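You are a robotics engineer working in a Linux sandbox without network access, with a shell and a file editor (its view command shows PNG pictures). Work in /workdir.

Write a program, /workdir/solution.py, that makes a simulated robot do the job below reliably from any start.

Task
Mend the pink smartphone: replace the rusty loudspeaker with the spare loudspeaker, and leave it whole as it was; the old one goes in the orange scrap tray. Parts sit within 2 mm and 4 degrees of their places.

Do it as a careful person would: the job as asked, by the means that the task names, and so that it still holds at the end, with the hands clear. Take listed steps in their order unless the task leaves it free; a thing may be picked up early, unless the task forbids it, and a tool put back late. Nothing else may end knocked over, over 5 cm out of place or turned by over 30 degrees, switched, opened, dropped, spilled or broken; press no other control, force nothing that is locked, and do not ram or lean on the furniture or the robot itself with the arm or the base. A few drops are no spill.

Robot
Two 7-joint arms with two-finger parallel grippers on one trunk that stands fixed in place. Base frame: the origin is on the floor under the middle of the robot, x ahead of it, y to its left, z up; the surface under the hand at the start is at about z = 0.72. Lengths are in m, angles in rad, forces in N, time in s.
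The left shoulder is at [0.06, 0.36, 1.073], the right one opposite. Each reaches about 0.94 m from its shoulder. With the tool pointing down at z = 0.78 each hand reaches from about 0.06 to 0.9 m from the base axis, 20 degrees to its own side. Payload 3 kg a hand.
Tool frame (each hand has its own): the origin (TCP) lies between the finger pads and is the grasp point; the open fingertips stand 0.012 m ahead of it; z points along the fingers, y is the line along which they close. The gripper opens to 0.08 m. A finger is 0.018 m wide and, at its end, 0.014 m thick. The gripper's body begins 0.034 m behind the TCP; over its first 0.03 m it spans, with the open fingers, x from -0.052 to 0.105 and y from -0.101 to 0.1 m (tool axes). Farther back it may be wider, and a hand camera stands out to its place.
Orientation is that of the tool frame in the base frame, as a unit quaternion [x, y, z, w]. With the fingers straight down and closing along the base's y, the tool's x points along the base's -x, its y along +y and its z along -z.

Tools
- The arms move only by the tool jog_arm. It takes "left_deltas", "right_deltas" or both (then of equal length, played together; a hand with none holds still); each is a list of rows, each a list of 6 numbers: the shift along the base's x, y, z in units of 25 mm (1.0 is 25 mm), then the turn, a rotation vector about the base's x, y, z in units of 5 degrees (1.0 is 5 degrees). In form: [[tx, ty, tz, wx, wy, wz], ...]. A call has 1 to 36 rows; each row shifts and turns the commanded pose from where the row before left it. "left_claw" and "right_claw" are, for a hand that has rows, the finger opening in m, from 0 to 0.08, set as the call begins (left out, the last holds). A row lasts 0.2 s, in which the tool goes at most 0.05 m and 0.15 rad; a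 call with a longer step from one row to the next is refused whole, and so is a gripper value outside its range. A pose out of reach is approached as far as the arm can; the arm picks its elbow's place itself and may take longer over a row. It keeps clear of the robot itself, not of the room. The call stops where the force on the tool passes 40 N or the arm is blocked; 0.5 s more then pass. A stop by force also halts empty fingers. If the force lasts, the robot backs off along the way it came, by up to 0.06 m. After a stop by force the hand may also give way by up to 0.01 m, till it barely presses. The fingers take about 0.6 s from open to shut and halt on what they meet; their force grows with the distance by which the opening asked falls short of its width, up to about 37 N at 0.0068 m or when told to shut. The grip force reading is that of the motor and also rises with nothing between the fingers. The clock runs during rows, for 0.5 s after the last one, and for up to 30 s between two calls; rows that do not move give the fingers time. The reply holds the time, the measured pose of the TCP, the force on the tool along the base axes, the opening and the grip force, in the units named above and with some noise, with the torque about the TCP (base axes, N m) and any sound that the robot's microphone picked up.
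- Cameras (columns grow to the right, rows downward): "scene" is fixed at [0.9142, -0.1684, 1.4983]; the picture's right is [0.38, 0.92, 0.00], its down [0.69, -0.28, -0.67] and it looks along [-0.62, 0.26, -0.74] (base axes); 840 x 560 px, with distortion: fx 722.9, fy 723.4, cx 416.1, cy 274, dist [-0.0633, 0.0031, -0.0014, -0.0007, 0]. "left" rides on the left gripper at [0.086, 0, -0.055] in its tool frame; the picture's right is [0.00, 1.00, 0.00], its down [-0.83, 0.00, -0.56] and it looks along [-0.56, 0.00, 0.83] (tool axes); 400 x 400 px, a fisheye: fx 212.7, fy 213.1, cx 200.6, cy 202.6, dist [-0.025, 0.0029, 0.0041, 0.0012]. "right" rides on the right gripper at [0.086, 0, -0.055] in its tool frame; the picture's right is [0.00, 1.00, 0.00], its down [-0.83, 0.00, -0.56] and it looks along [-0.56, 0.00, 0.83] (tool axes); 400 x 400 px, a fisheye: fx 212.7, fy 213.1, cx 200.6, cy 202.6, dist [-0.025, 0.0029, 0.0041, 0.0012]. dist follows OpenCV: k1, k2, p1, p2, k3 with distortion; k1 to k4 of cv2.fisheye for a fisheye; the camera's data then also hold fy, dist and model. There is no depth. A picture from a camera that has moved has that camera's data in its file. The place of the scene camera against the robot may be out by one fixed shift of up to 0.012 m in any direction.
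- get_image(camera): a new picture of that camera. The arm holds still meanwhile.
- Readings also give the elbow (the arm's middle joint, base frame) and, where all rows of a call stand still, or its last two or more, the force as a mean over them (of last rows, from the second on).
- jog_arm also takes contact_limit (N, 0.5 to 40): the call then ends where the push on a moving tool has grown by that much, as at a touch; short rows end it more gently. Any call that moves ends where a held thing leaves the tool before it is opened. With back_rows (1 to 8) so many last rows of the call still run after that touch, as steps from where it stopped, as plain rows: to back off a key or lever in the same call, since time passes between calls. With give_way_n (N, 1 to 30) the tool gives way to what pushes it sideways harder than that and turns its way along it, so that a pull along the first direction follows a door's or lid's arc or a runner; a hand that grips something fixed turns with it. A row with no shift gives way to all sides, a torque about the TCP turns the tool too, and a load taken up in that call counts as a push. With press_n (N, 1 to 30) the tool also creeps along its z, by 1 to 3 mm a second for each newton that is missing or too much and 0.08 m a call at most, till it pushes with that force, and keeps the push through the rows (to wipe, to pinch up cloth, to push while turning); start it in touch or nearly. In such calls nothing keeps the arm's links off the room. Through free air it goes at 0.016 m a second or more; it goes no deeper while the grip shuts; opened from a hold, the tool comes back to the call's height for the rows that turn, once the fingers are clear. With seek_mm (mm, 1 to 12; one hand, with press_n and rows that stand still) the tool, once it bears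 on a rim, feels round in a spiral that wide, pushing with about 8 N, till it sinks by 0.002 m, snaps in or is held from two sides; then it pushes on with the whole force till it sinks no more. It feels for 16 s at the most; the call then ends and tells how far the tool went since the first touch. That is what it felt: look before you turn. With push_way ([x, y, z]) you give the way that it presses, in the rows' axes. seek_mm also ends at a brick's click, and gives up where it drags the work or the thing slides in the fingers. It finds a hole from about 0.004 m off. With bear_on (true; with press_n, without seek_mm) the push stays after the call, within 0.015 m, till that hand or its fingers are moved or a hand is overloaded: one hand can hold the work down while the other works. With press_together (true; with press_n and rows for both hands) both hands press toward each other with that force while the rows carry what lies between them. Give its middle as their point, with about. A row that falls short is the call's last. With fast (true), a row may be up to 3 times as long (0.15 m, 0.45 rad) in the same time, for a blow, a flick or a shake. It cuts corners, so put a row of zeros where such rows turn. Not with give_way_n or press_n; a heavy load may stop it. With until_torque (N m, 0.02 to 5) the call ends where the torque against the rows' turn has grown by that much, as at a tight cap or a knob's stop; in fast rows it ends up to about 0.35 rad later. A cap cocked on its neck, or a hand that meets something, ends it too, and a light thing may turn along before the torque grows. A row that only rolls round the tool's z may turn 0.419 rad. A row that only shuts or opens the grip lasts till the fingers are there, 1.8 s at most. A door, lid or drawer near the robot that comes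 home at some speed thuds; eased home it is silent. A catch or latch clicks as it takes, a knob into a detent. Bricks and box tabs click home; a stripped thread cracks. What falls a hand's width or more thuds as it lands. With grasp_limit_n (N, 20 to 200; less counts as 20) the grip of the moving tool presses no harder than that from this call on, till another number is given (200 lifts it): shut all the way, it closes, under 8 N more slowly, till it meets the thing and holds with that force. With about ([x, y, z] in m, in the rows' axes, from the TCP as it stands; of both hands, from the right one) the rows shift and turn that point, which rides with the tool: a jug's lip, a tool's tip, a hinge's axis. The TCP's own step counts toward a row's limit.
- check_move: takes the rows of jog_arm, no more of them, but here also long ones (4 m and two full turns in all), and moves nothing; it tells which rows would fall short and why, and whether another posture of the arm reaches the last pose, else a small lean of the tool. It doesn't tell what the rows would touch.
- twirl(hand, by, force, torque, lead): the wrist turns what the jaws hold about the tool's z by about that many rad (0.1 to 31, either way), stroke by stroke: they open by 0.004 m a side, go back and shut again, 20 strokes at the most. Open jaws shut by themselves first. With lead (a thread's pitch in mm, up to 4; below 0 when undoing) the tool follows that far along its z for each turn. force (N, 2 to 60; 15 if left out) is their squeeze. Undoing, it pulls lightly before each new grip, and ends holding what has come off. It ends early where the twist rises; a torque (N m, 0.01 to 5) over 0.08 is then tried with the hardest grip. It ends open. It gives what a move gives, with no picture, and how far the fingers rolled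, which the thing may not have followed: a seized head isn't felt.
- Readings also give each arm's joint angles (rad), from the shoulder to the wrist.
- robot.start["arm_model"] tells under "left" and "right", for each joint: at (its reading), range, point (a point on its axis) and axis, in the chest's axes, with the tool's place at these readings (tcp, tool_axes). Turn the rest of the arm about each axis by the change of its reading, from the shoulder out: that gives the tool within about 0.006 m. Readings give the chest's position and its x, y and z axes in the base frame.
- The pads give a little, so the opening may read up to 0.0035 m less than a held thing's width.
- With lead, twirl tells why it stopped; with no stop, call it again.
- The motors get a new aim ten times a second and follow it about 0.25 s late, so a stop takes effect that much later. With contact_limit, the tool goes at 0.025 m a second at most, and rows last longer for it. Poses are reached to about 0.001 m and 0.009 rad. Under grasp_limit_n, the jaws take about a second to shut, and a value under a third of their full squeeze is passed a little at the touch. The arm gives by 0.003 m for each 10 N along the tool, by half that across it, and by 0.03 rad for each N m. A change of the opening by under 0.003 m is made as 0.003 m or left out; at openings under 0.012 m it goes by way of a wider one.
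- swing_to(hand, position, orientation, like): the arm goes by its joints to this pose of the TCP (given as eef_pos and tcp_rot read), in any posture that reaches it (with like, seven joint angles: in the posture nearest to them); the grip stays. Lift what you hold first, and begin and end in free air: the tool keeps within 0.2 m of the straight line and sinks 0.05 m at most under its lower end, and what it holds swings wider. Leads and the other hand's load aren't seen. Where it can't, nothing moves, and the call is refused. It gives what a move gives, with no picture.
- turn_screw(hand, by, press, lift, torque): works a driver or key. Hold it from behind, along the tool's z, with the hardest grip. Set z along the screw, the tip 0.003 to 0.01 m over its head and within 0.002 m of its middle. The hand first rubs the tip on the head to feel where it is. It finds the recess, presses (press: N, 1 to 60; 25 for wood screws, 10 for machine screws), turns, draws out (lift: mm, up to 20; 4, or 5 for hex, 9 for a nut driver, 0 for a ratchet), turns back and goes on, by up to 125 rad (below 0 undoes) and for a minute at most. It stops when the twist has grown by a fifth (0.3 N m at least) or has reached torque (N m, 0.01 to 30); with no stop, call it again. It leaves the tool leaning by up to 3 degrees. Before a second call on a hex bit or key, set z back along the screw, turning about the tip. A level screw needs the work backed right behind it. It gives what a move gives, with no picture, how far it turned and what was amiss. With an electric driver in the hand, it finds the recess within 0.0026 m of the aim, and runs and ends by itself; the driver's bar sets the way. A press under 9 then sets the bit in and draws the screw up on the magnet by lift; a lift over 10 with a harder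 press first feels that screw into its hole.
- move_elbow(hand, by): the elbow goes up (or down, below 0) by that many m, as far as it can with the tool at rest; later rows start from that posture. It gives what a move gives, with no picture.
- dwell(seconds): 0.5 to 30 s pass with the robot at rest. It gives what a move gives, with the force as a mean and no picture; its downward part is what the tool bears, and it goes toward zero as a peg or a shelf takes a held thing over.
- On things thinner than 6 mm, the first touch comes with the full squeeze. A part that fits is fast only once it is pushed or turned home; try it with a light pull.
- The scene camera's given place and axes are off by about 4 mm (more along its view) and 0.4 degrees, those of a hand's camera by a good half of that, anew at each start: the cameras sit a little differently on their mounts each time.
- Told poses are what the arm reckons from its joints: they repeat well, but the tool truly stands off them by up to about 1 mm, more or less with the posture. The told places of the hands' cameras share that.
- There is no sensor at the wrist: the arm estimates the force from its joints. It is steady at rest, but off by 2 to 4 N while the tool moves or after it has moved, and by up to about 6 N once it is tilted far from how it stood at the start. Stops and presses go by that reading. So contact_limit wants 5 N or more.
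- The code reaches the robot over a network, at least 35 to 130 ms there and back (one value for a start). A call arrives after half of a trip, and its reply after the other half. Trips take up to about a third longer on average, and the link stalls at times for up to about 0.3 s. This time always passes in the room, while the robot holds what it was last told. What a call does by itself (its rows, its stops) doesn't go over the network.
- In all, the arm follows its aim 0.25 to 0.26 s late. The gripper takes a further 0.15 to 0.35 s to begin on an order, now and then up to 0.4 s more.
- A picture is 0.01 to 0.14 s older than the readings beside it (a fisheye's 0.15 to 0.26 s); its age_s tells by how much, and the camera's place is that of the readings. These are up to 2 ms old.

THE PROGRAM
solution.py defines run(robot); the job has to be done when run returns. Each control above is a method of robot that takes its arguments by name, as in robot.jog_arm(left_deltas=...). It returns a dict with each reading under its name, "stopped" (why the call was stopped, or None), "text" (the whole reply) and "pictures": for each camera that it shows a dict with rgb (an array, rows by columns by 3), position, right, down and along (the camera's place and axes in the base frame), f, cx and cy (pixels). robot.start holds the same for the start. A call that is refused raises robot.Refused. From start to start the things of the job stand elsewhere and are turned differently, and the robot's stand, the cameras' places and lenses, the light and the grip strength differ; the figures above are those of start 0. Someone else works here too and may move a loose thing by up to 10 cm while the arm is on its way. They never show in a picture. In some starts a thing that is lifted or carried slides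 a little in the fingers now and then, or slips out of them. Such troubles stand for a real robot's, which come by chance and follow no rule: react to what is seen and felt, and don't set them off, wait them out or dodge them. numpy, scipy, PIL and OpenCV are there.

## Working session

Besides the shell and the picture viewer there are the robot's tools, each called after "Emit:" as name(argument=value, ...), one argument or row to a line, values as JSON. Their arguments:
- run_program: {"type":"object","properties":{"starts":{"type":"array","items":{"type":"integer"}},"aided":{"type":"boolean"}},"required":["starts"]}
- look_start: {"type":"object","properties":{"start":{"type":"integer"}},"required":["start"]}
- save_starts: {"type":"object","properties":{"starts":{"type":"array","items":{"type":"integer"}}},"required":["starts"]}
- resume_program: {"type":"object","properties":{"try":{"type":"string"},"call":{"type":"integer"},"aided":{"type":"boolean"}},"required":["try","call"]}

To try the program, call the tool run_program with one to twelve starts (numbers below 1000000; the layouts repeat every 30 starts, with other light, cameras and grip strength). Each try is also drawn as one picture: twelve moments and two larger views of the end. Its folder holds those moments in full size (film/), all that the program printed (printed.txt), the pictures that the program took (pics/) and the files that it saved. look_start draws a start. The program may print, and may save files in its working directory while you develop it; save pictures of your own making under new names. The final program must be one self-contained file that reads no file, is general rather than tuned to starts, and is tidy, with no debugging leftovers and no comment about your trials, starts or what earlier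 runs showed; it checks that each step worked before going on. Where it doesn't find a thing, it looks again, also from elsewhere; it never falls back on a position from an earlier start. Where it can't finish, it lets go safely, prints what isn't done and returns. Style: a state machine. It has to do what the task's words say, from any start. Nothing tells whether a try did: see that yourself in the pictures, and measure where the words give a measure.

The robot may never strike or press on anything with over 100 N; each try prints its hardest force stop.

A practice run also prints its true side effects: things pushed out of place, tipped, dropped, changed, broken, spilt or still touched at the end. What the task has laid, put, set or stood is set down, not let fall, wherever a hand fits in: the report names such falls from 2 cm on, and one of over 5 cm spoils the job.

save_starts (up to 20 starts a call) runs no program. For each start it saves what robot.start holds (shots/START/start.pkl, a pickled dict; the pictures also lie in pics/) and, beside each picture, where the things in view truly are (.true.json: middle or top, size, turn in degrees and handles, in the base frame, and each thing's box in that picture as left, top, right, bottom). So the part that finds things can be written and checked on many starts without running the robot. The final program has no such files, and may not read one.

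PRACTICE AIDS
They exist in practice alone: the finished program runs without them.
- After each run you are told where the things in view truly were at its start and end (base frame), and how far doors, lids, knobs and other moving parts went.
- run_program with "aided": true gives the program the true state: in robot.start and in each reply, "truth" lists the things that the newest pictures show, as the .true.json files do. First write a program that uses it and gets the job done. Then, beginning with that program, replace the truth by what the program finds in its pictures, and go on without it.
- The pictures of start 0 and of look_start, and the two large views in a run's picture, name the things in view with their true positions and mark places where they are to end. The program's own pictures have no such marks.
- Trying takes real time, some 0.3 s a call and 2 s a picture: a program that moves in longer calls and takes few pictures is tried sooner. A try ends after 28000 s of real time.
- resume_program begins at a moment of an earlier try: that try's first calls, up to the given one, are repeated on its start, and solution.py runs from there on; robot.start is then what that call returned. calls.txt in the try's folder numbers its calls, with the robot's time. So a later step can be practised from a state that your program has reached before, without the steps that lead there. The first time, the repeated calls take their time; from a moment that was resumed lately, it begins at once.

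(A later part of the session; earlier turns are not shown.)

```bash
cd /workdir; sed -n 1,620p src/main.py
```

```text
"""Mend the pink phone: cover off, rusty loudspeaker to the scrap tray, spare in, cover on.

The job is a state machine (see STATES). Things are found with the hand cameras, which
are first calibrated on the phone. One hand steadies the phone's holder while the other
pulls a piece out of its clips. Each step is checked by sight, by the finger gap and by the
sound of the clips; a step that fails leads to a state that looks again and recovers.

Poses are 4 x 4 matrices in metres. A thing's origin is the middle of its underside. A
hand's origin is its TCP; its z points up the fingers and its x away from its camera.
"""
import re
from collections import Counter, namedtuple
from contextlib import suppress

import cv2
import numpy as np
from numpy.linalg import inv, norm
from scipy.optimize import least_squares
from scipy.spatial.transform import Rotation

MM = 0.001
BENCH = 0.72


class Setback(Exception):
    """A step did not work; the state machine decides what to do about it."""


# ---------------------------------------------------------------- geometry

def frame(position=(0, 0, 0), yaw=0.0, pitch=0.0, roll=0.0):
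    pose = np.eye(4)
    pose[:3, :3] = Rotation.from_euler("ZYX", [yaw, pitch, roll], degrees=True).as_matrix()
    pose[:3, 3] = position
    return pose


def twist(six):
    """The pose made of a shift and a rotation vector, or one for each row of these."""
    pose = np.tile(np.eye(4), (*six.shape[:-1], 1, 1))
    pose[..., :3, 3] = six[..., :3]
    pose[..., :3, :3] = Rotation.from_rotvec(six[..., 3:]).as_matrix()
    return pose


def lattice(*spans):
    return np.stack(np.meshgrid(*spans), -1).reshape(-1, len(spans))


def apply(pose, points):
    return np.asarray(points) @ pose[:3, :3].T + pose[:3, 3]


def raised(pose, by):
    return frame((0, 0, by)) @ pose


def at_height(pose, z):
    return raised(pose, z - pose[2, 3])


def wrap(degrees):
    return (degrees + 180) % 360 - 180


def angles_of(pose):
    """Yaw, pitch and roll in degrees."""
    return Rotation.from_matrix(pose[:3, :3]).as_euler("ZYX", degrees=True)


def yaw_of(pose):
    return angles_of(pose)[0]


def tilt_of(pose):
    return np.degrees(np.arccos(np.clip(pose[2, 2], -1, 1)))


def levelled(pose):
    return frame(pose[:3, 3], yaw_of(pose))


def facing(pose, yaw):
    """The pose or its half turn, whichever is nearer to this yaw."""
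    return pose if abs(wrap(yaw_of(pose) - yaw)) <= 90 else pose @ frame(yaw=180)


def near(a, b, distance, degrees):
    between = inv(a) @ b
    return (norm(between[:3, 3]) < distance
            and np.degrees(Rotation.from_matrix(between[:3, :3]).magnitude()) < degrees)


def in_reach(points, side):
    """Which points lie far enough from the left (1) or right (-1) shoulder for that arm to fold to them."""
    return norm(np.asarray(points)[..., :2] - (0.06, 0.36 * side), axis=-1) > 0.3


def blocked(eye, points, boxes):
    """Which points are hidden from the eye by the boxes (pairs of corners in mm)."""
    hidden = np.zeros(points.shape[:-1], bool)
    for low, high in np.array(boxes, float).reshape(-1, 2, 3) * MM:
        a, b = ((corner - eye) / (points - eye + 1e-12) for corner in (low, high))
        enter, leave = np.minimum(a, b).max(-1), np.maximum(a, b).min(-1)
        hidden |= (enter < leave) & (enter < 1) & (leave > 0)
    return hidden


# ---------------------------------------------------------------- what the things look like

BLACK, GREY, STEEL, WHITE = (50, 50, 53), (130, 130, 132), (170, 170, 170), (205, 205, 220)
WOOD, DULL, GOLD, BROWN = (200, 175, 105), (170, 150, 100), (175, 140, 50), (80, 60, 53)
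PINK, ORANGE, RUST, BLUE, NAVY = (205, 115, 155), (190, 85, 35), (160, 90, 55), (80, 140, 215), (62, 80, 115)
OPPONENT = np.array([[0.2, 0.2, 0.2], [1.0, -1.0, 0.0], [0.35, 0.35, -0.7]], np.float32).T


class Face:
    """The outline of a block or a printed patch (mm); `key` weighs RGB so that it stands out."""

    def __init__(self, x, y, z, key, corner=1.5, spacing=1.5):
        self.z, self.key = np.array(z) * MM, np.array(key, np.float32)
        rims = []
        for axis, (ends, span) in enumerate(((x, y), (y, x))):
            count = max(3, int((span[1] - span[0] - 2 * corner) / spacing) + 1)
            for end, sign in zip(ends, (-1, 1)):
                rim = np.zeros((count, 6))
                rim[:, axis], rim[:, 3 + axis] = end * MM, sign
                rim[:, 1 - axis] = np.linspace(span[0] + corner, span[1] - corner, count) * MM
                rims.append(rim)
        self.points, self.normals = np.hsplit(np.vstack(rims), 2)


class Thing:
    """A rough painting from above to search for, and faces to measure the pose by (mm).

    `likeness` is the least match with the painting that is worth a closer look. `shades` are
    boxes that hide parts of the last face, `dark_spot` tells the two ends apart and `blue_spot`
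    tells the thing from its like. A loose thing may lie at any height and tilt; `roll_noise`
    (degrees) is how poorly its tilt about x can be told. Other things stand flat on the bench.
    """

    def __init__(self, name, top, grain, paint, likeness, faces,
                 shades=(), dark_spot=None, blue_spot=None, roll_noise=None):
        self.name, self.top, self.grain, self.likeness = name, top * MM, grain * MM, likeness
        self.faces, self.shades, self.dark_spot, self.blue_spot = faces, shades, dark_spot, blue_spot
        self.roll_noise, self.loose = roll_noise, roll_noise is not None
        (_, half_x), (_, half_y), ground = paint[0]
        self.radius = np.hypot(half_x, half_y) * MM
        x, y = np.meshgrid(*(np.arange(-(h // grain), h // grain + 1) * grain for h in (half_x, half_y)))
        picture = np.full((*x.shape, 3), ground, np.float32)
        for (x0, x1), (y0, y1), colour in paint[1:]:
            share = (np.clip(np.minimum(x - x0, x1 - x) / grain + 0.5, 0, 1)
                     * np.clip(np.minimum(y - y0, y1 - y) / grain + 0.5, 0, 1))
            picture += (colour - picture) * share[..., None]
        self.template = cv2.GaussianBlur(picture, (0, 0), 0.8) @ OPPONENT


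BRIGHT_KEY, BLUE_KEY, PINK_KEY = (0.33, 0.33, 0.33), (0, 0, 1), (1, -1.5, 0.5)
RUST_KEY, ORANGE_KEY, NAVY_KEY = (1, -0.4, -0.6), (1, -1.1, 0), (-0.7, -0.3, 0.4)

PLATE = Face((-42, 42), (-95, 95), (3.1, 12), NAVY_KEY, 7, 2)
ON_PLATE = [((-31.5, -68, 28), (31.5, 68, 42)), ((-17, -81, 12), (17, 81, 34)), ((-9, -99, 15), (9, -80, 36))]
HOLDER_PAINT = [((-54, 54), (-107, 107), WOOD), ((-38, 38), (-87, 87), NAVY), ((-15, 15), (-78, 78), STEEL)]
COVER_PAINT = [((-30, 30), (-66, 66), PINK), ((9, 23), (45, 59), BLACK)]
INNARDS_PAINT = [((-29, 29), (-65, 65), BLACK), ((-24, 24), (-36, 25), GOLD),
                 ((-21.5, 15), (-33, 22), WHITE), ((-19, 16), (31, 48), STEEL)]
GRILLE, LABEL, CONTACTS = ((-22, -4), (-7.5, 7.5)), ((1.7, 9.9), (-7.5, 7.5)), ((16.6, 19.4), (0.6, 7.4))
SPEAKER_PAINT = [((-25, 25), (-10, 10), DULL), ((-25, 25), (-10, 10), BLACK), (*CONTACTS, GOLD)]
PRINT = (5.5, 5.5)

CLOSED_PHONE = Thing("phone", 38, 3, HOLDER_PAINT + COVER_PAINT, 0.42,
                     [Face((-30.1, 30.1), (-65.8, 65.8), (34.3, 40.8), PINK_KEY, 9, 2), PLATE],
                     ON_PLATE, dark_spot=(16, 52, 41))
OPEN_PHONE = Thing("phone", 36, 3, HOLDER_PAINT + INNARDS_PAINT, 0.42, [PLATE], ON_PLATE)
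TRAY = Thing("scrap tray", 20, 3, [((-67, 67), (-57, 57), WOOD), ((-54, 54), (-44, 44), ORANGE)], 0.42,
             [Face((-55, 55), (-45, 45), (1, 22.6), ORANGE_KEY, 8, 3)])
COVER = Thing("back cover", 7, 2, [((-39, 39), (-75, 75), DULL)] + COVER_PAINT, 0.45,
              [Face((-30.1, 30.1), (-65.8, 65.8), (0.3, 6.8), PINK_KEY, 9, 2)], dark_spot=(16, 52, 7), roll_noise=2)
SPARE = Thing("spare loudspeaker", 5.5, 1.25, SPEAKER_PAINT + [(*GRILLE, GREY), (*LABEL, BLUE)], 0.66,
              [Face(*GRILLE, PRINT, BRIGHT_KEY), Face(*LABEL, PRINT, BLUE_KEY), Face(*CONTACTS, PRINT, RUST_KEY, 1.2)],
              blue_spot=(5.8, 0, 5.5), roll_noise=9)
RUSTY = Thing("rusty loudspeaker", 5.5, 1.25, SPEAKER_PAINT + [(*GRILLE, RUST), ((-17, -9), (-3, 3), BROWN)], 0.66,
              [Face(*GRILLE, PRINT, RUST_KEY), Face(*CONTACTS, PRINT, RUST_KEY, 1.2)], roll_noise=9)

# The colours along a loudspeaker's printed face; its other faces are black.
SPOTS = (-19, -13, -7, -1, 5.8, 13, 22)
SPOT_COLOURS = {SPARE: [GREY, GREY, GREY, BLACK, (140, 180, 230), BLACK, BLACK],
                RUSTY: [(135, 85, 58)] * 3 + [BLACK, (80, 82, 88), BLACK, BLACK]}

# What stands up from the bench and may be in the fingers' way: x from and to, y from and to, height (mm).
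RELIEF = {"phone": [(-42, 42, -95, 95, 12), (-30, 30, -66, 66, 35.5), (-17, 17, -81, 81, 34), (-9, 9, -99, -80, 36)],
          "scrap tray": [(-55, 55, -45, 45, 4), (-55, -51, -45, 45, 24), (51, 55, -45, 45, 24),
                         (-55, 55, -45, -41, 24), (-55, 55, 41, 45, 24)],
          "spare's rest": [(-18, 18, -7, 7, 8)]}

# How a piece of the phone is handled. It is fitted with a grip across its x.
# `seat` is its pose in the holder and `end` the end of the holder's y from which it is worked.
# `brace` is where the other hand steadies the holder; the hands lean apart to clear each other.
# `aside` is where, seen from the holder, it is best laid down.
Handling = namedtuple("Handling", "size seat end lean brace aside")
SPEAKER_HANDLING = Handling(np.array([50, 20, 5.5]) * MM, frame((0, -0.050, 0.034)), -1, 0,
                            frame((0, 0.042, 0.0285), -90, -20), (-0.14, -0.15))
COVER_HANDLING = Handling(np.array([60, 132, 7]) * MM, frame((0, 0, 0.034)), 1, -20,
                          frame((0, -0.070, 0.0285), 90, -20), (0, 0.2))
HANDLING = {SPARE: SPEAKER_HANDLING, RUSTY: SPEAKER_HANDLING, COVER: COVER_HANDLING}


def on_box(piece, shares):
    """Points of a piece's box, given from -1 to 1 along each side."""
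    return (shares + (0, 0, 1)) * HANDLING[piece].size / 2


def lowest(piece, pose):
    return apply(pose, on_box(piece, lattice(*[(-1, 1)] * 3)))[:, 2].min()


# ---------------------------------------------------------------- vision

class Shot:
    """A hand camera's picture. `mount` corrects the camera's told place."""

    def __init__(self, picture, hand_pose, gap, mount):
        self.lens, self.hand_pose, self.mount = picture, hand_pose, mount
        self.rgb = cv2.GaussianBlur(picture["rgb"].astype(np.float32), (0, 0), 0.9)
        self.told = frame(picture["position"])
        axes = np.column_stack([picture[axis] for axis in ("right", "down", "along")])
        self.told[:3, :3] = Rotation.from_matrix(axes).as_matrix()
        inner = gap / MM / 2 - 3
        self.gripper = [((-12, inner, -16), (12, inner + 24, 60)), ((-12, -inner - 24, -16), (12, -inner, 60)),
                        ((-12, -100, 19), (12, 100, 90))]

    @property
    def pose(self):
        return self.told @ twist(self.mount)

    @property
    def eye(self):
        return self.pose[:3, 3]

    def project(self, points):
        lens = self.lens
        local = apply(inv(self.pose), points)
        across = np.hypot(local[..., 0], local[..., 1]) + 1e-12
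        angle = np.arctan2(across, local[..., 2])
        scale = angle * np.polyval([*lens["dist"][::-1], 1], angle ** 2) / across
        return local[..., :2] * scale[..., None] * (lens["f"], lens["fy"]) + (lens["cx"], lens["cy"])

    def sees(self, points):
        pixels = self.project(points)
        height, width = self.rgb.shape[:2]
        inside = ((pixels > 4) & (pixels < (width - 5, height - 5))).all(-1)
        inside &= norm(pixels - (self.lens["cx"], self.lens["cy"]), axis=-1) < 0.52 * width
        to_hand = inv(self.hand_pose)
        return inside & ~blocked(apply(to_hand, self.eye), apply(to_hand, points), self.gripper)

    def sample(self, pixels):
        return cv2.remap(self.rgb, pixels.astype(np.float32), None, cv2.INTER_LINEAR,
                         borderMode=cv2.BORDER_REPLICATE)

    def top_view(self, plane, radius, grain):
        """The picture laid on the plane's x and y: points, their colours, and which are in view."""
        span = np.arange(-int(radius / grain), int(radius / grain) + 1) * grain
        points = apply(plane, np.stack(np.broadcast_arrays(span, span[:, None], 0), -1))
        return points, self.sample(self.project(points)), self.sees(points)


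def match(shots, thing, centre, radius, levels, count=1):
    """Level poses within the radius where the pictures are most like the thing's painting."""
    hits = []
    for level in levels:
        plane = frame((*centre[:2], level))
        views = [shot.top_view(raised(plane, thing.top), radius + thing.radius, thing.grain) for shot in shots]
        witnesses = sum(seen.astype(np.float32) for _, _, seen in views)
        if not witnesses.any():
            continue
        colours = sum(colours * seen[..., None] for _, colours, seen in views) / np.maximum(witnesses, 1)[..., None]
        colours[witnesses == 0] = np.median(colours[witnesses > 0], axis=0)
        view, middle = colours @ OPPONENT, len(colours) // 2
        for yaw in range(0, 360, 8):
            turn = cv2.getRotationMatrix2D((middle, middle), yaw, 1)
            turned = cv2.warpAffine(view, turn, view.shape[:2], borderMode=cv2.BORDER_REPLICATE)
            scores = cv2.matchTemplate(turned, thing.template, cv2.TM_CCOEFF_NORMED)
            for _ in range(count):
                _, score, _, spot = cv2.minMaxLoc(scores)
                shift = (np.array(spot) - np.array(scores.shape[::-1]) // 2) * thing.grain
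                if score > thing.likeness and norm(shift) < radius:
                    hits.append((score, plane @ frame(yaw=yaw) @ frame((*shift, 0))))
                cv2.circle(scores, spot, int(thing.radius / thing.grain), -1, -1)
    best = []
    for _, pose in sorted(hits, key=lambda hit: -hit[0]):
        if len(best) < count and all(norm((pose - other)[:2, 3]) > thing.radius for other in best):
            best.append(pose)
    return best


def find_edges(shot, thing, pose, reach):
    """Rows of: outline point, the pixel of the edge near it, outward direction, weight."""
    eye = apply(inv(pose), shot.eye)
    steps = np.arange(-reach - 1, reach + 1.1, 0.5)
    found = [np.zeros((0, 8))]
    for face in thing.faces:
        points = face.points.copy()
        wall_in_view = ((eye - points) * face.normals).sum(1) > 0
        points[:, 2] = np.where(wall_in_view, *face.z)
        seen = shot.sees(apply(pose, points))
        if face is thing.faces[-1]:
            seen &= ~blocked(eye, points, thing.shades)
        if not seen.any():
            continue
        points, normals = points[seen], face.normals[seen]
        pixels = shot.project(apply(pose, points))
        along = shot.project(apply(pose, points + np.cross((0, 0, MM), normals))) - pixels
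        along /= norm(along, axis=1, keepdims=True)
        outward = along @ ((0, 1), (-1, 0))
        line = pixels[:, None] + steps[:, None] * outward[:, None]
        profile = sum(shot.sample(line + k * along[:, None]) for k in (-1.5, 0, 1.5)) @ face.key / 3
< truncated lines 317-320 >
...clip(0.5 * (after - before) / np.maximum(2 * at - before - after, 1e-3), -1, 1)
        pixels = pixels + (offsets[peak] + 0.5 * between)[:, None] * outward
        found.append(np.column_stack([points, pixels, outward, np.clip((at - 4) / 8, 0, 1)]))
    return np.vstack(found)


def misses(shot, pose, edges):
    return ((shot.project(apply(pose, edges[:, :3])) - edges[:, 3:5]) * edges[:, 5:7]).sum(1)


LEVEL, UNTILTED, FREE = [0, 1, 5], [0, 1, 2, 5], [0, 1, 2, 3, 4, 5]


def fit(shots, thing, pose, axes=LEVEL, reaches=(12, 6, 3), calibrate=False):
    """Move the pose along these of its own axes till its outline lies on the pictures' edges.

    Gives the pose and the share of the outline that was met. With `calibrate`, the mount
    of the shots' camera is fitted too, in place.
    """
    mount = shots[0].mount
    stiffness = np.r_[np.array([20, 20, 20, 2, 2, 2])[axes], [150] * 6 * calibrate]

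    def posed(values):
        if calibrate:
            mount[:] = values[-6:]
        six = np.zeros(6)
        six[axes] = values[:len(axes)]
        return pose @ twist(six)

    def residuals(values):
        trial = posed(values)
        return np.concatenate([misses(s, trial, e) * e[:, 7] for s, e in zip(shots, edges)] + [values * stiffness])

    for reach in reaches:
        edges = [find_edges(shot, thing, pose, reach) for shot in shots]
        if sum(map(len, edges)) < 12:
            return pose, 0.0
        start = np.r_[np.zeros(len(axes)), mount[:6 * calibrate]]
        pose = posed(least_squares(residuals, start, loss="cauchy", f_scale=reach / 6, x_scale="jac", max_nfev=25).x)
    met = [(abs(misses(s, pose, e)) < 1) & (e[:, 7] > 0.5) for s, e in zip(shots, edges)]
    return pose, np.concatenate(met).mean()


def colour_at(shots, pose, spot):
    """The mean colour round a point of a thing; white where no picture shows it."""
    patch = apply(pose, (np.array([[(x, y, 0) for x in (-2, 0, 2)] for y in (-4, -2, 0, 2, 4)]) + spot) * MM)
    colours = [shot.sample(shot.project(patch)).mean((0, 1)) for shot in shots if shot.sees(patch).all()]
    return np.mean(colours or [(255, 255, 255)], axis=0)


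def right_way_round(shots, thing, pose):
    """The pose or its half turn, whichever puts the thing's dark spot on the darker place."""
    return min((pose, pose @ frame(yaw=180)), key=lambda trial: colour_at(shots, trial, thing.dark_spot).sum())


def fit_loose(shots, thing, pose):
    """Fit a thing that may lie tilted; a tilt too small to tell counts as none."""
    pose, _ = fit(shots, thing, pose, FREE)
    yaw, pitch, roll = angles_of(pose)
    tilted = {3: abs(roll) > thing.roll_noise, 4: abs(pitch) > 2.5}
    pose = frame(pose[:3, 3], yaw, pitch * tilted[4], roll * tilted[3])
    pose, quality = fit(shots, thing, pose, [axis for axis in FREE if tilted.get(axis, True)], (3,))
    return at_height(pose, max(pose[2, 3], BENCH)), quality


def locate(shots, thing, guess):
    """The thing's pose in close pictures of the place of a guess, or None if it is not there."""
    levels = BENCH + (np.arange(0.002, 0.045, 0.008) if thing.loose else np.zeros(1))
    for start in match(shots, thing, guess[:2, 3], thing.radius + 0.04, levels, 2) + [guess]:
        pose, quality = (fit_loose if thing.loose else fit)(shots, thing, start)
        if thing.blue_spot:
            red, green, blue = colour_at(shots, pose, thing.blue_spot)
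            quality *= blue - red > 0.09 * (red + green + blue)
        if quality > 0.65:
            return right_way_round(shots, thing, pose) if thing.dark_spot else pose
    return None


def agreement(shots, piece, poses, ground, band):
    """How well each pose explains the pictures, by a loudspeaker's dark outline and its print."""
    def placed(points):
        return points @ poses[:, :3, :3].swapaxes(1, 2) + poses[:, None, :3, 3]

    def tones(shot, points):
        return np.log(shot.sample(shot.project(placed(points))) + 12)

    shares = lattice(np.linspace(-1, 1, 7), np.linspace(-1, 1, 4), (-1, 0, 1))
    shares = shares[abs(np.trunc(shares)).sum(1) == 2]
    edges, outward = on_box(piece, shares), np.trunc(shares)
    spots, colours = lattice(SPOTS, (-4.5, 4.5), [4]) * MM, np.tile(SPOT_COLOURS[piece], (2, 1))
    scores = []
    for shot in shots:
        eye = (inv(poses) @ np.r_[shot.eye, 1])[:, None, :3]
        outline = ((eye - edges) * outward > 0).sum(-1) == 1
        inner, outer = (tones(shot, edges + k * outward).max(-1) for k in (-0.0012, band))
        contrast = (np.clip((outer - inner) / 0.6, 0, 1) * outline).sum(1) / outline.sum(1)
        printed = eye[..., 2:] > 0.3 * norm(eye, axis=-1, keepdims=True)
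        error = tones(shot, spots) - np.log(np.where(printed, colours, BLACK) + 12)
        light = np.where(printed, error.mean((1, 2), keepdims=True), error.mean(2, keepdims=True))
        error -= np.clip(light, -0.8, 0.45)
        alike = np.exp(-(error.mean(-1) / 0.35) ** 2 - (error.std(-1) / 0.14) ** 2).mean(1)
        scores.append(contrast * alike + 0.5 * printed.ravel() * alike ** 3)
    points = placed(edges)
    sunk = np.maximum(ground(points) - points[..., 2] - band, 0).mean(1)
    too_high = np.maximum(points[..., 2].mean(1) - BENCH - 0.032, 0)
    return np.mean(scores, axis=0) - (sunk + too_high) / 0.005


def locate_tumbled(shots, piece, place, ground):
    """A fallen loudspeaker's pose at any tilt, or None: the best of many tries, improved by chance steps."""
    chance = np.random.default_rng(0)
    poses = []
    for _ in range(12):
        shifts = chance.uniform((-0.07, -0.07, 0.003), (0.07, 0.07, 0.032), (20000, 3)) + (*place[:2], BENCH)
        tries = twist(np.hstack([shifts, Rotation.random(len(shifts), chance).as_rotvec()]))
        poses.extend(tries[np.argsort(agreement(shots, piece, tries, ground, 0.004))[-20:]])
    for spread in np.geomspace(1, 0.08, 14):
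        steps = twist(chance.normal(0, spread, (60, 6)) * (0.004, 0.004, 0.004, 0.5, 0.25, 0.2))
        tries = np.array(poses)[:, None] @ np.vstack([[np.eye(4)], steps])
        scores = agreement(shots, piece, tries.reshape(-1, 4, 4), ground, 0.001 + 0.003 * spread)
        scores = scores.reshape(tries.shape[:2])
        poses = tries[np.arange(len(poses)), scores.argmax(1)]
    return poses[scores.max(1).argmax()] if scores.max() > 0.45 else None


def confirm(shot, thing, pose):
    """The pose, refined on a last look before the hand comes down on it."""
    seen, quality = fit([shot], thing, pose, reaches=(8, 4, 3))
    if quality < 0.45 or not near(seen, pose, 0.005, 6):
        raise Setback(f"the {thing.name} is no longer where it was")
    return seen


def bare_spot(shot, holder, wanted):
    """The place nearest to the wanted one where a piece and the fingers fit on bare wood."""
    grain = 0.004
    points, colours, seen = shot.top_view(holder, 0.5, grain)
    brightness = colours.sum(-1) + 1
    tint = colours / brightness[..., None]
    x, y = np.moveaxis(apply(inv(holder), points)[..., :2], -1, 0)
    wood = np.median(tint[seen & (np.hypot(x, y) < 0.25)], axis=0)
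    edges = cv2.morphologyEx(np.log(brightness), cv2.MORPH_GRADIENT, np.ones((3, 3)))
    bare = seen & (norm(tint - wood, axis=-1) < 0.08) & (edges < 0.3)
    footprint = np.ones((int(0.18 / grain), int(0.13 / grain)), np.uint8)
    fits = cv2.erode(bare.astype(np.uint8), footprint, borderValue=0) > 0
    fits &= in_reach(points, 1) & in_reach(points, -1)
    if not fits.any():
        raise Setback("there is no bare place on the bench")
    effort = np.where(fits, abs(y - wanted[1]) + 3 * abs(x - wanted[0]), np.inf)
    return frame(points.reshape(-1, 3)[effort.argmin()], yaw_of(holder))


# ---------------------------------------------------------------- motion

FLIP = np.diag([-1.0, 1.0, -1.0, 1.0])
ROW_UNITS = np.array([0.025] * 3 + [np.radians(5)] * 3)
ELBOW_OUT = [-0.7, 0.85, 1.2, 2.2, -1.0, 0.8, -0.6]
GRIP_HEIGHT = 0.0145            # of the TCP over the underside of a piece
TIP_REACH = 0.0135              # of the fingertips beyond the TCP
FINGER_ROOM = 0.009             # how much wider than a piece the fingers open round it
LEANS = range(-35, 53)          # of the hand, in degrees, with the fingertips down at the bench
CARRY_HEIGHT = BENCH + 0.046    # of a carried piece: just over the phone
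CLEAR_HEIGHT = BENCH + 0.08     # of the TCP when the hand is out of the work's way
SWING_HEIGHT = BENCH + 0.26     # of the TCP in a swing, which may dip and tilt the hand

Grip = namedtuple("Grip", "pose width square")
Load = namedtuple("Load", "piece width in_hand origin")


def grips_on(piece, pose, ground):
    """Grips from above that leave the fingers room, the best first. A square one will do for fitting."""
    size, ranked = HANDLING[piece].size, []
    shares = lattice(*[np.linspace(-1, 1, 21)] * 3)
    for axis, width in enumerate(size):
        across = pose[:3, axis]
        if width > 0.065 or abs(across[2]) > 0.65:
            continue
        slope = np.degrees(np.arcsin(across[2]))
        roll = np.clip(slope, -15, 15) * (abs(slope) > (2.5 if width > 0.03 else 12))
        middle = frame(apply(pose, on_box(piece, np.zeros(3))), np.degrees(np.arctan2(-across[0], across[1])), 0, roll)
        sides = np.array([apply(inv(middle) @ pose, on_box(piece, shares[shares[:, axis] == end])) for end in (-1, 1)])
        beside = width / 2 + np.linspace(0.001, FINGER_ROOM / 2 + 0.0145, 8)
        tips = lattice(np.linspace(-0.01, 0.01, 8), np.r_[-beside, beside], [-TIP_REACH])
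        for share in (0, 0.15, -0.15, 0.3, -0.3, 0.45, -0.45):
            along = share * (np.ptp(sides[..., 0]) + 0.01)
            at_pads = abs(sides[..., 0] - along) < 0.009
            grip = middle @ frame((along, 0, sides[at_pads][:, 2].min() + GRIP_HEIGHT))
            points = apply(grip, tips)
            grip = raised(grip, max((ground(points) - points[:, 2]).max(), 0))
            pinched = at_pads & (apply(inv(grip) @ middle, sides)[..., 2] > 0.001 - TIP_REACH)
            area = pinched.mean(1).min() * size.prod() / width / MM ** 2
            if area > 10:
                ranked.append(((-min(area, 40), abs(share), axis), Grip(grip, width, axis == 0 and tilt_of(pose) < 10)))
    return [grip for _, grip in sorted(ranked, key=lambda entry: entry[0])]


class World:
    """The robot's latest readings, where things were last known, and what sits in its clips."""

    def __init__(self, robot):
        self.robot, self.readings = robot, dict(robot.start)
        self.places = {}
        self.clipped = {COVER, RUSTY}
        self.at_work_on = None

    def call(self, control, **arguments):
        try:
            reply = getattr(self.robot, control)(**arguments)
        except self.robot.Refused as refusal:
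            raise Setback(f"{control} was refused: {refusal}") from None
        self.readings.update(reply)
        for sound in re.findall(r"pop|snap", " ".join(re.findall(r"heard:.*", reply["text"]))):
            (self.clipped.add if sound == "snap" else self.clipped.discard)(self.at_work_on)
        return reply

    def ground(self, points):
        """The height of the bench, or of what is known to stand on it, under these points."""
        height = np.zeros(points.shape[:-1])
        for name, blocks in RELIEF.items():
            if name in self.places:
                x, y, _ = np.moveaxis(apply(inv(self.places[name]), points), -1, 0) / MM
                for x0, x1, y0, y1, top in blocks:
                    height = np.maximum(height, top * ((x0 < x) & (x < x1) & (y0 < y) & (y < y1)))
        return BENCH + height * MM


class Hand:
    """One arm. Moves start from the measured pose, so a stop leaves nothing to keep track of."""

    def __init__(self, world, name):
        self.world, self.name = world, name
        self.side = 1 if name == "left" else -1
        self.easy_yaw = -90 * self.side
        self.mount = np.zeros(6)
        self.load = None
        self.strain = 0.0
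        self.bracing = self.parked = self.poised = False

    def read(self, key):
        return self.world.readings[f"{self.name}_{key}"]

    @property
    def pose(self):
        pose = frame(self.read("eef_pos"))
        pose[:3, :3] = Rotation.from_quat(self.read("tcp_rot")).as_matrix()
        return pose @ FLIP

    @property
    def height(self):
        return self.read("eef_pos")[2]

    def grips(self, width):
        return abs(self.read("finger_gap") - width) < 0.004 and self.read("gripper_force") > 8

    def angles(self, pose):
        """Yaw, pitch and roll, with the yaw taken within the wrist's range."""
        yaw, pitch, roll = angles_of(pose)
        return np.array([wrap(yaw + 60 * self.side) - 60 * self.side, pitch, roll])

    def jog(self, rows, **options):
        """Play rows of shifts (m) and turns (rad). False if the arm was stopped."""
        rows, stopped = (np.array(rows) / ROW_UNITS).tolist(), None
        while rows and not stopped:
            stopped = self.world.call("jog_arm", **{f"{self.name}_deltas": rows[:36]}, **options)["stopped"]
            rows = rows[36:]
        if self.load:
            piece = self.load.piece
            self.world.places[piece.name] = self.pose @ self.load.in_hand
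            if not self.grips(self.load.width):
                self.load = None
                raise Setback(f"the {piece.name} slipped out of the fingers")
        return not stopped

    def rise(self, by):
        count = int(abs(by) / 0.004) + 1
        return self.jog([[0, 0, by / count, 0, 0, 0]] * count)

    def move(self, goal, stride=0.04, rest=0, **options):
        """Go straight to a pose, at most `stride` a row. False if the arm was stopped."""
        shift = (goal - self.pose)[:3, 3]
        start, end = self.angles(self.pose), self.angles(goal)
        count = int(max(norm(shift) / stride, abs(end - start).sum() / 8)) + 1
        turns = Rotation.from_euler("ZYX", np.linspace(start, end, count + 1), degrees=True)
        rows = np.hstack([np.tile(shift / count, (count, 1)), (turns[1:] * turns[:-1].inv()).as_rotvec()])
        return self.jog(np.vstack([rows, np.zeros((rest, 6))]), **options)

    def travel(self, goal, stride=0.04):
        """Go to a pose in free air, rising first and sinking last, and come to rest there."""
        top = max(self.height, goal[2, 3])
        for waypoint in (at_height(self.pose, top), at_height(goal, top)):
            if not near(self.pose, waypoint, 0.006, 3) and not near(goal, waypoint, 0.006, 3):
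                if not self.move(waypoint, stride):
                    raise Setback(f"the {self.name} arm was stopped on its way")
        if not (self.move(goal, stride, rest=2) and near(self.pose, goal, 0.008, 4)):
            self.poised = False
            raise Setback(f"the {self.name} hand did not get to its place")

    def align(self, goal):
        """Go to a pose close by and take out what the arm falls short."""
        self.travel(goal, 0.01)
        for _ in range(2):
```

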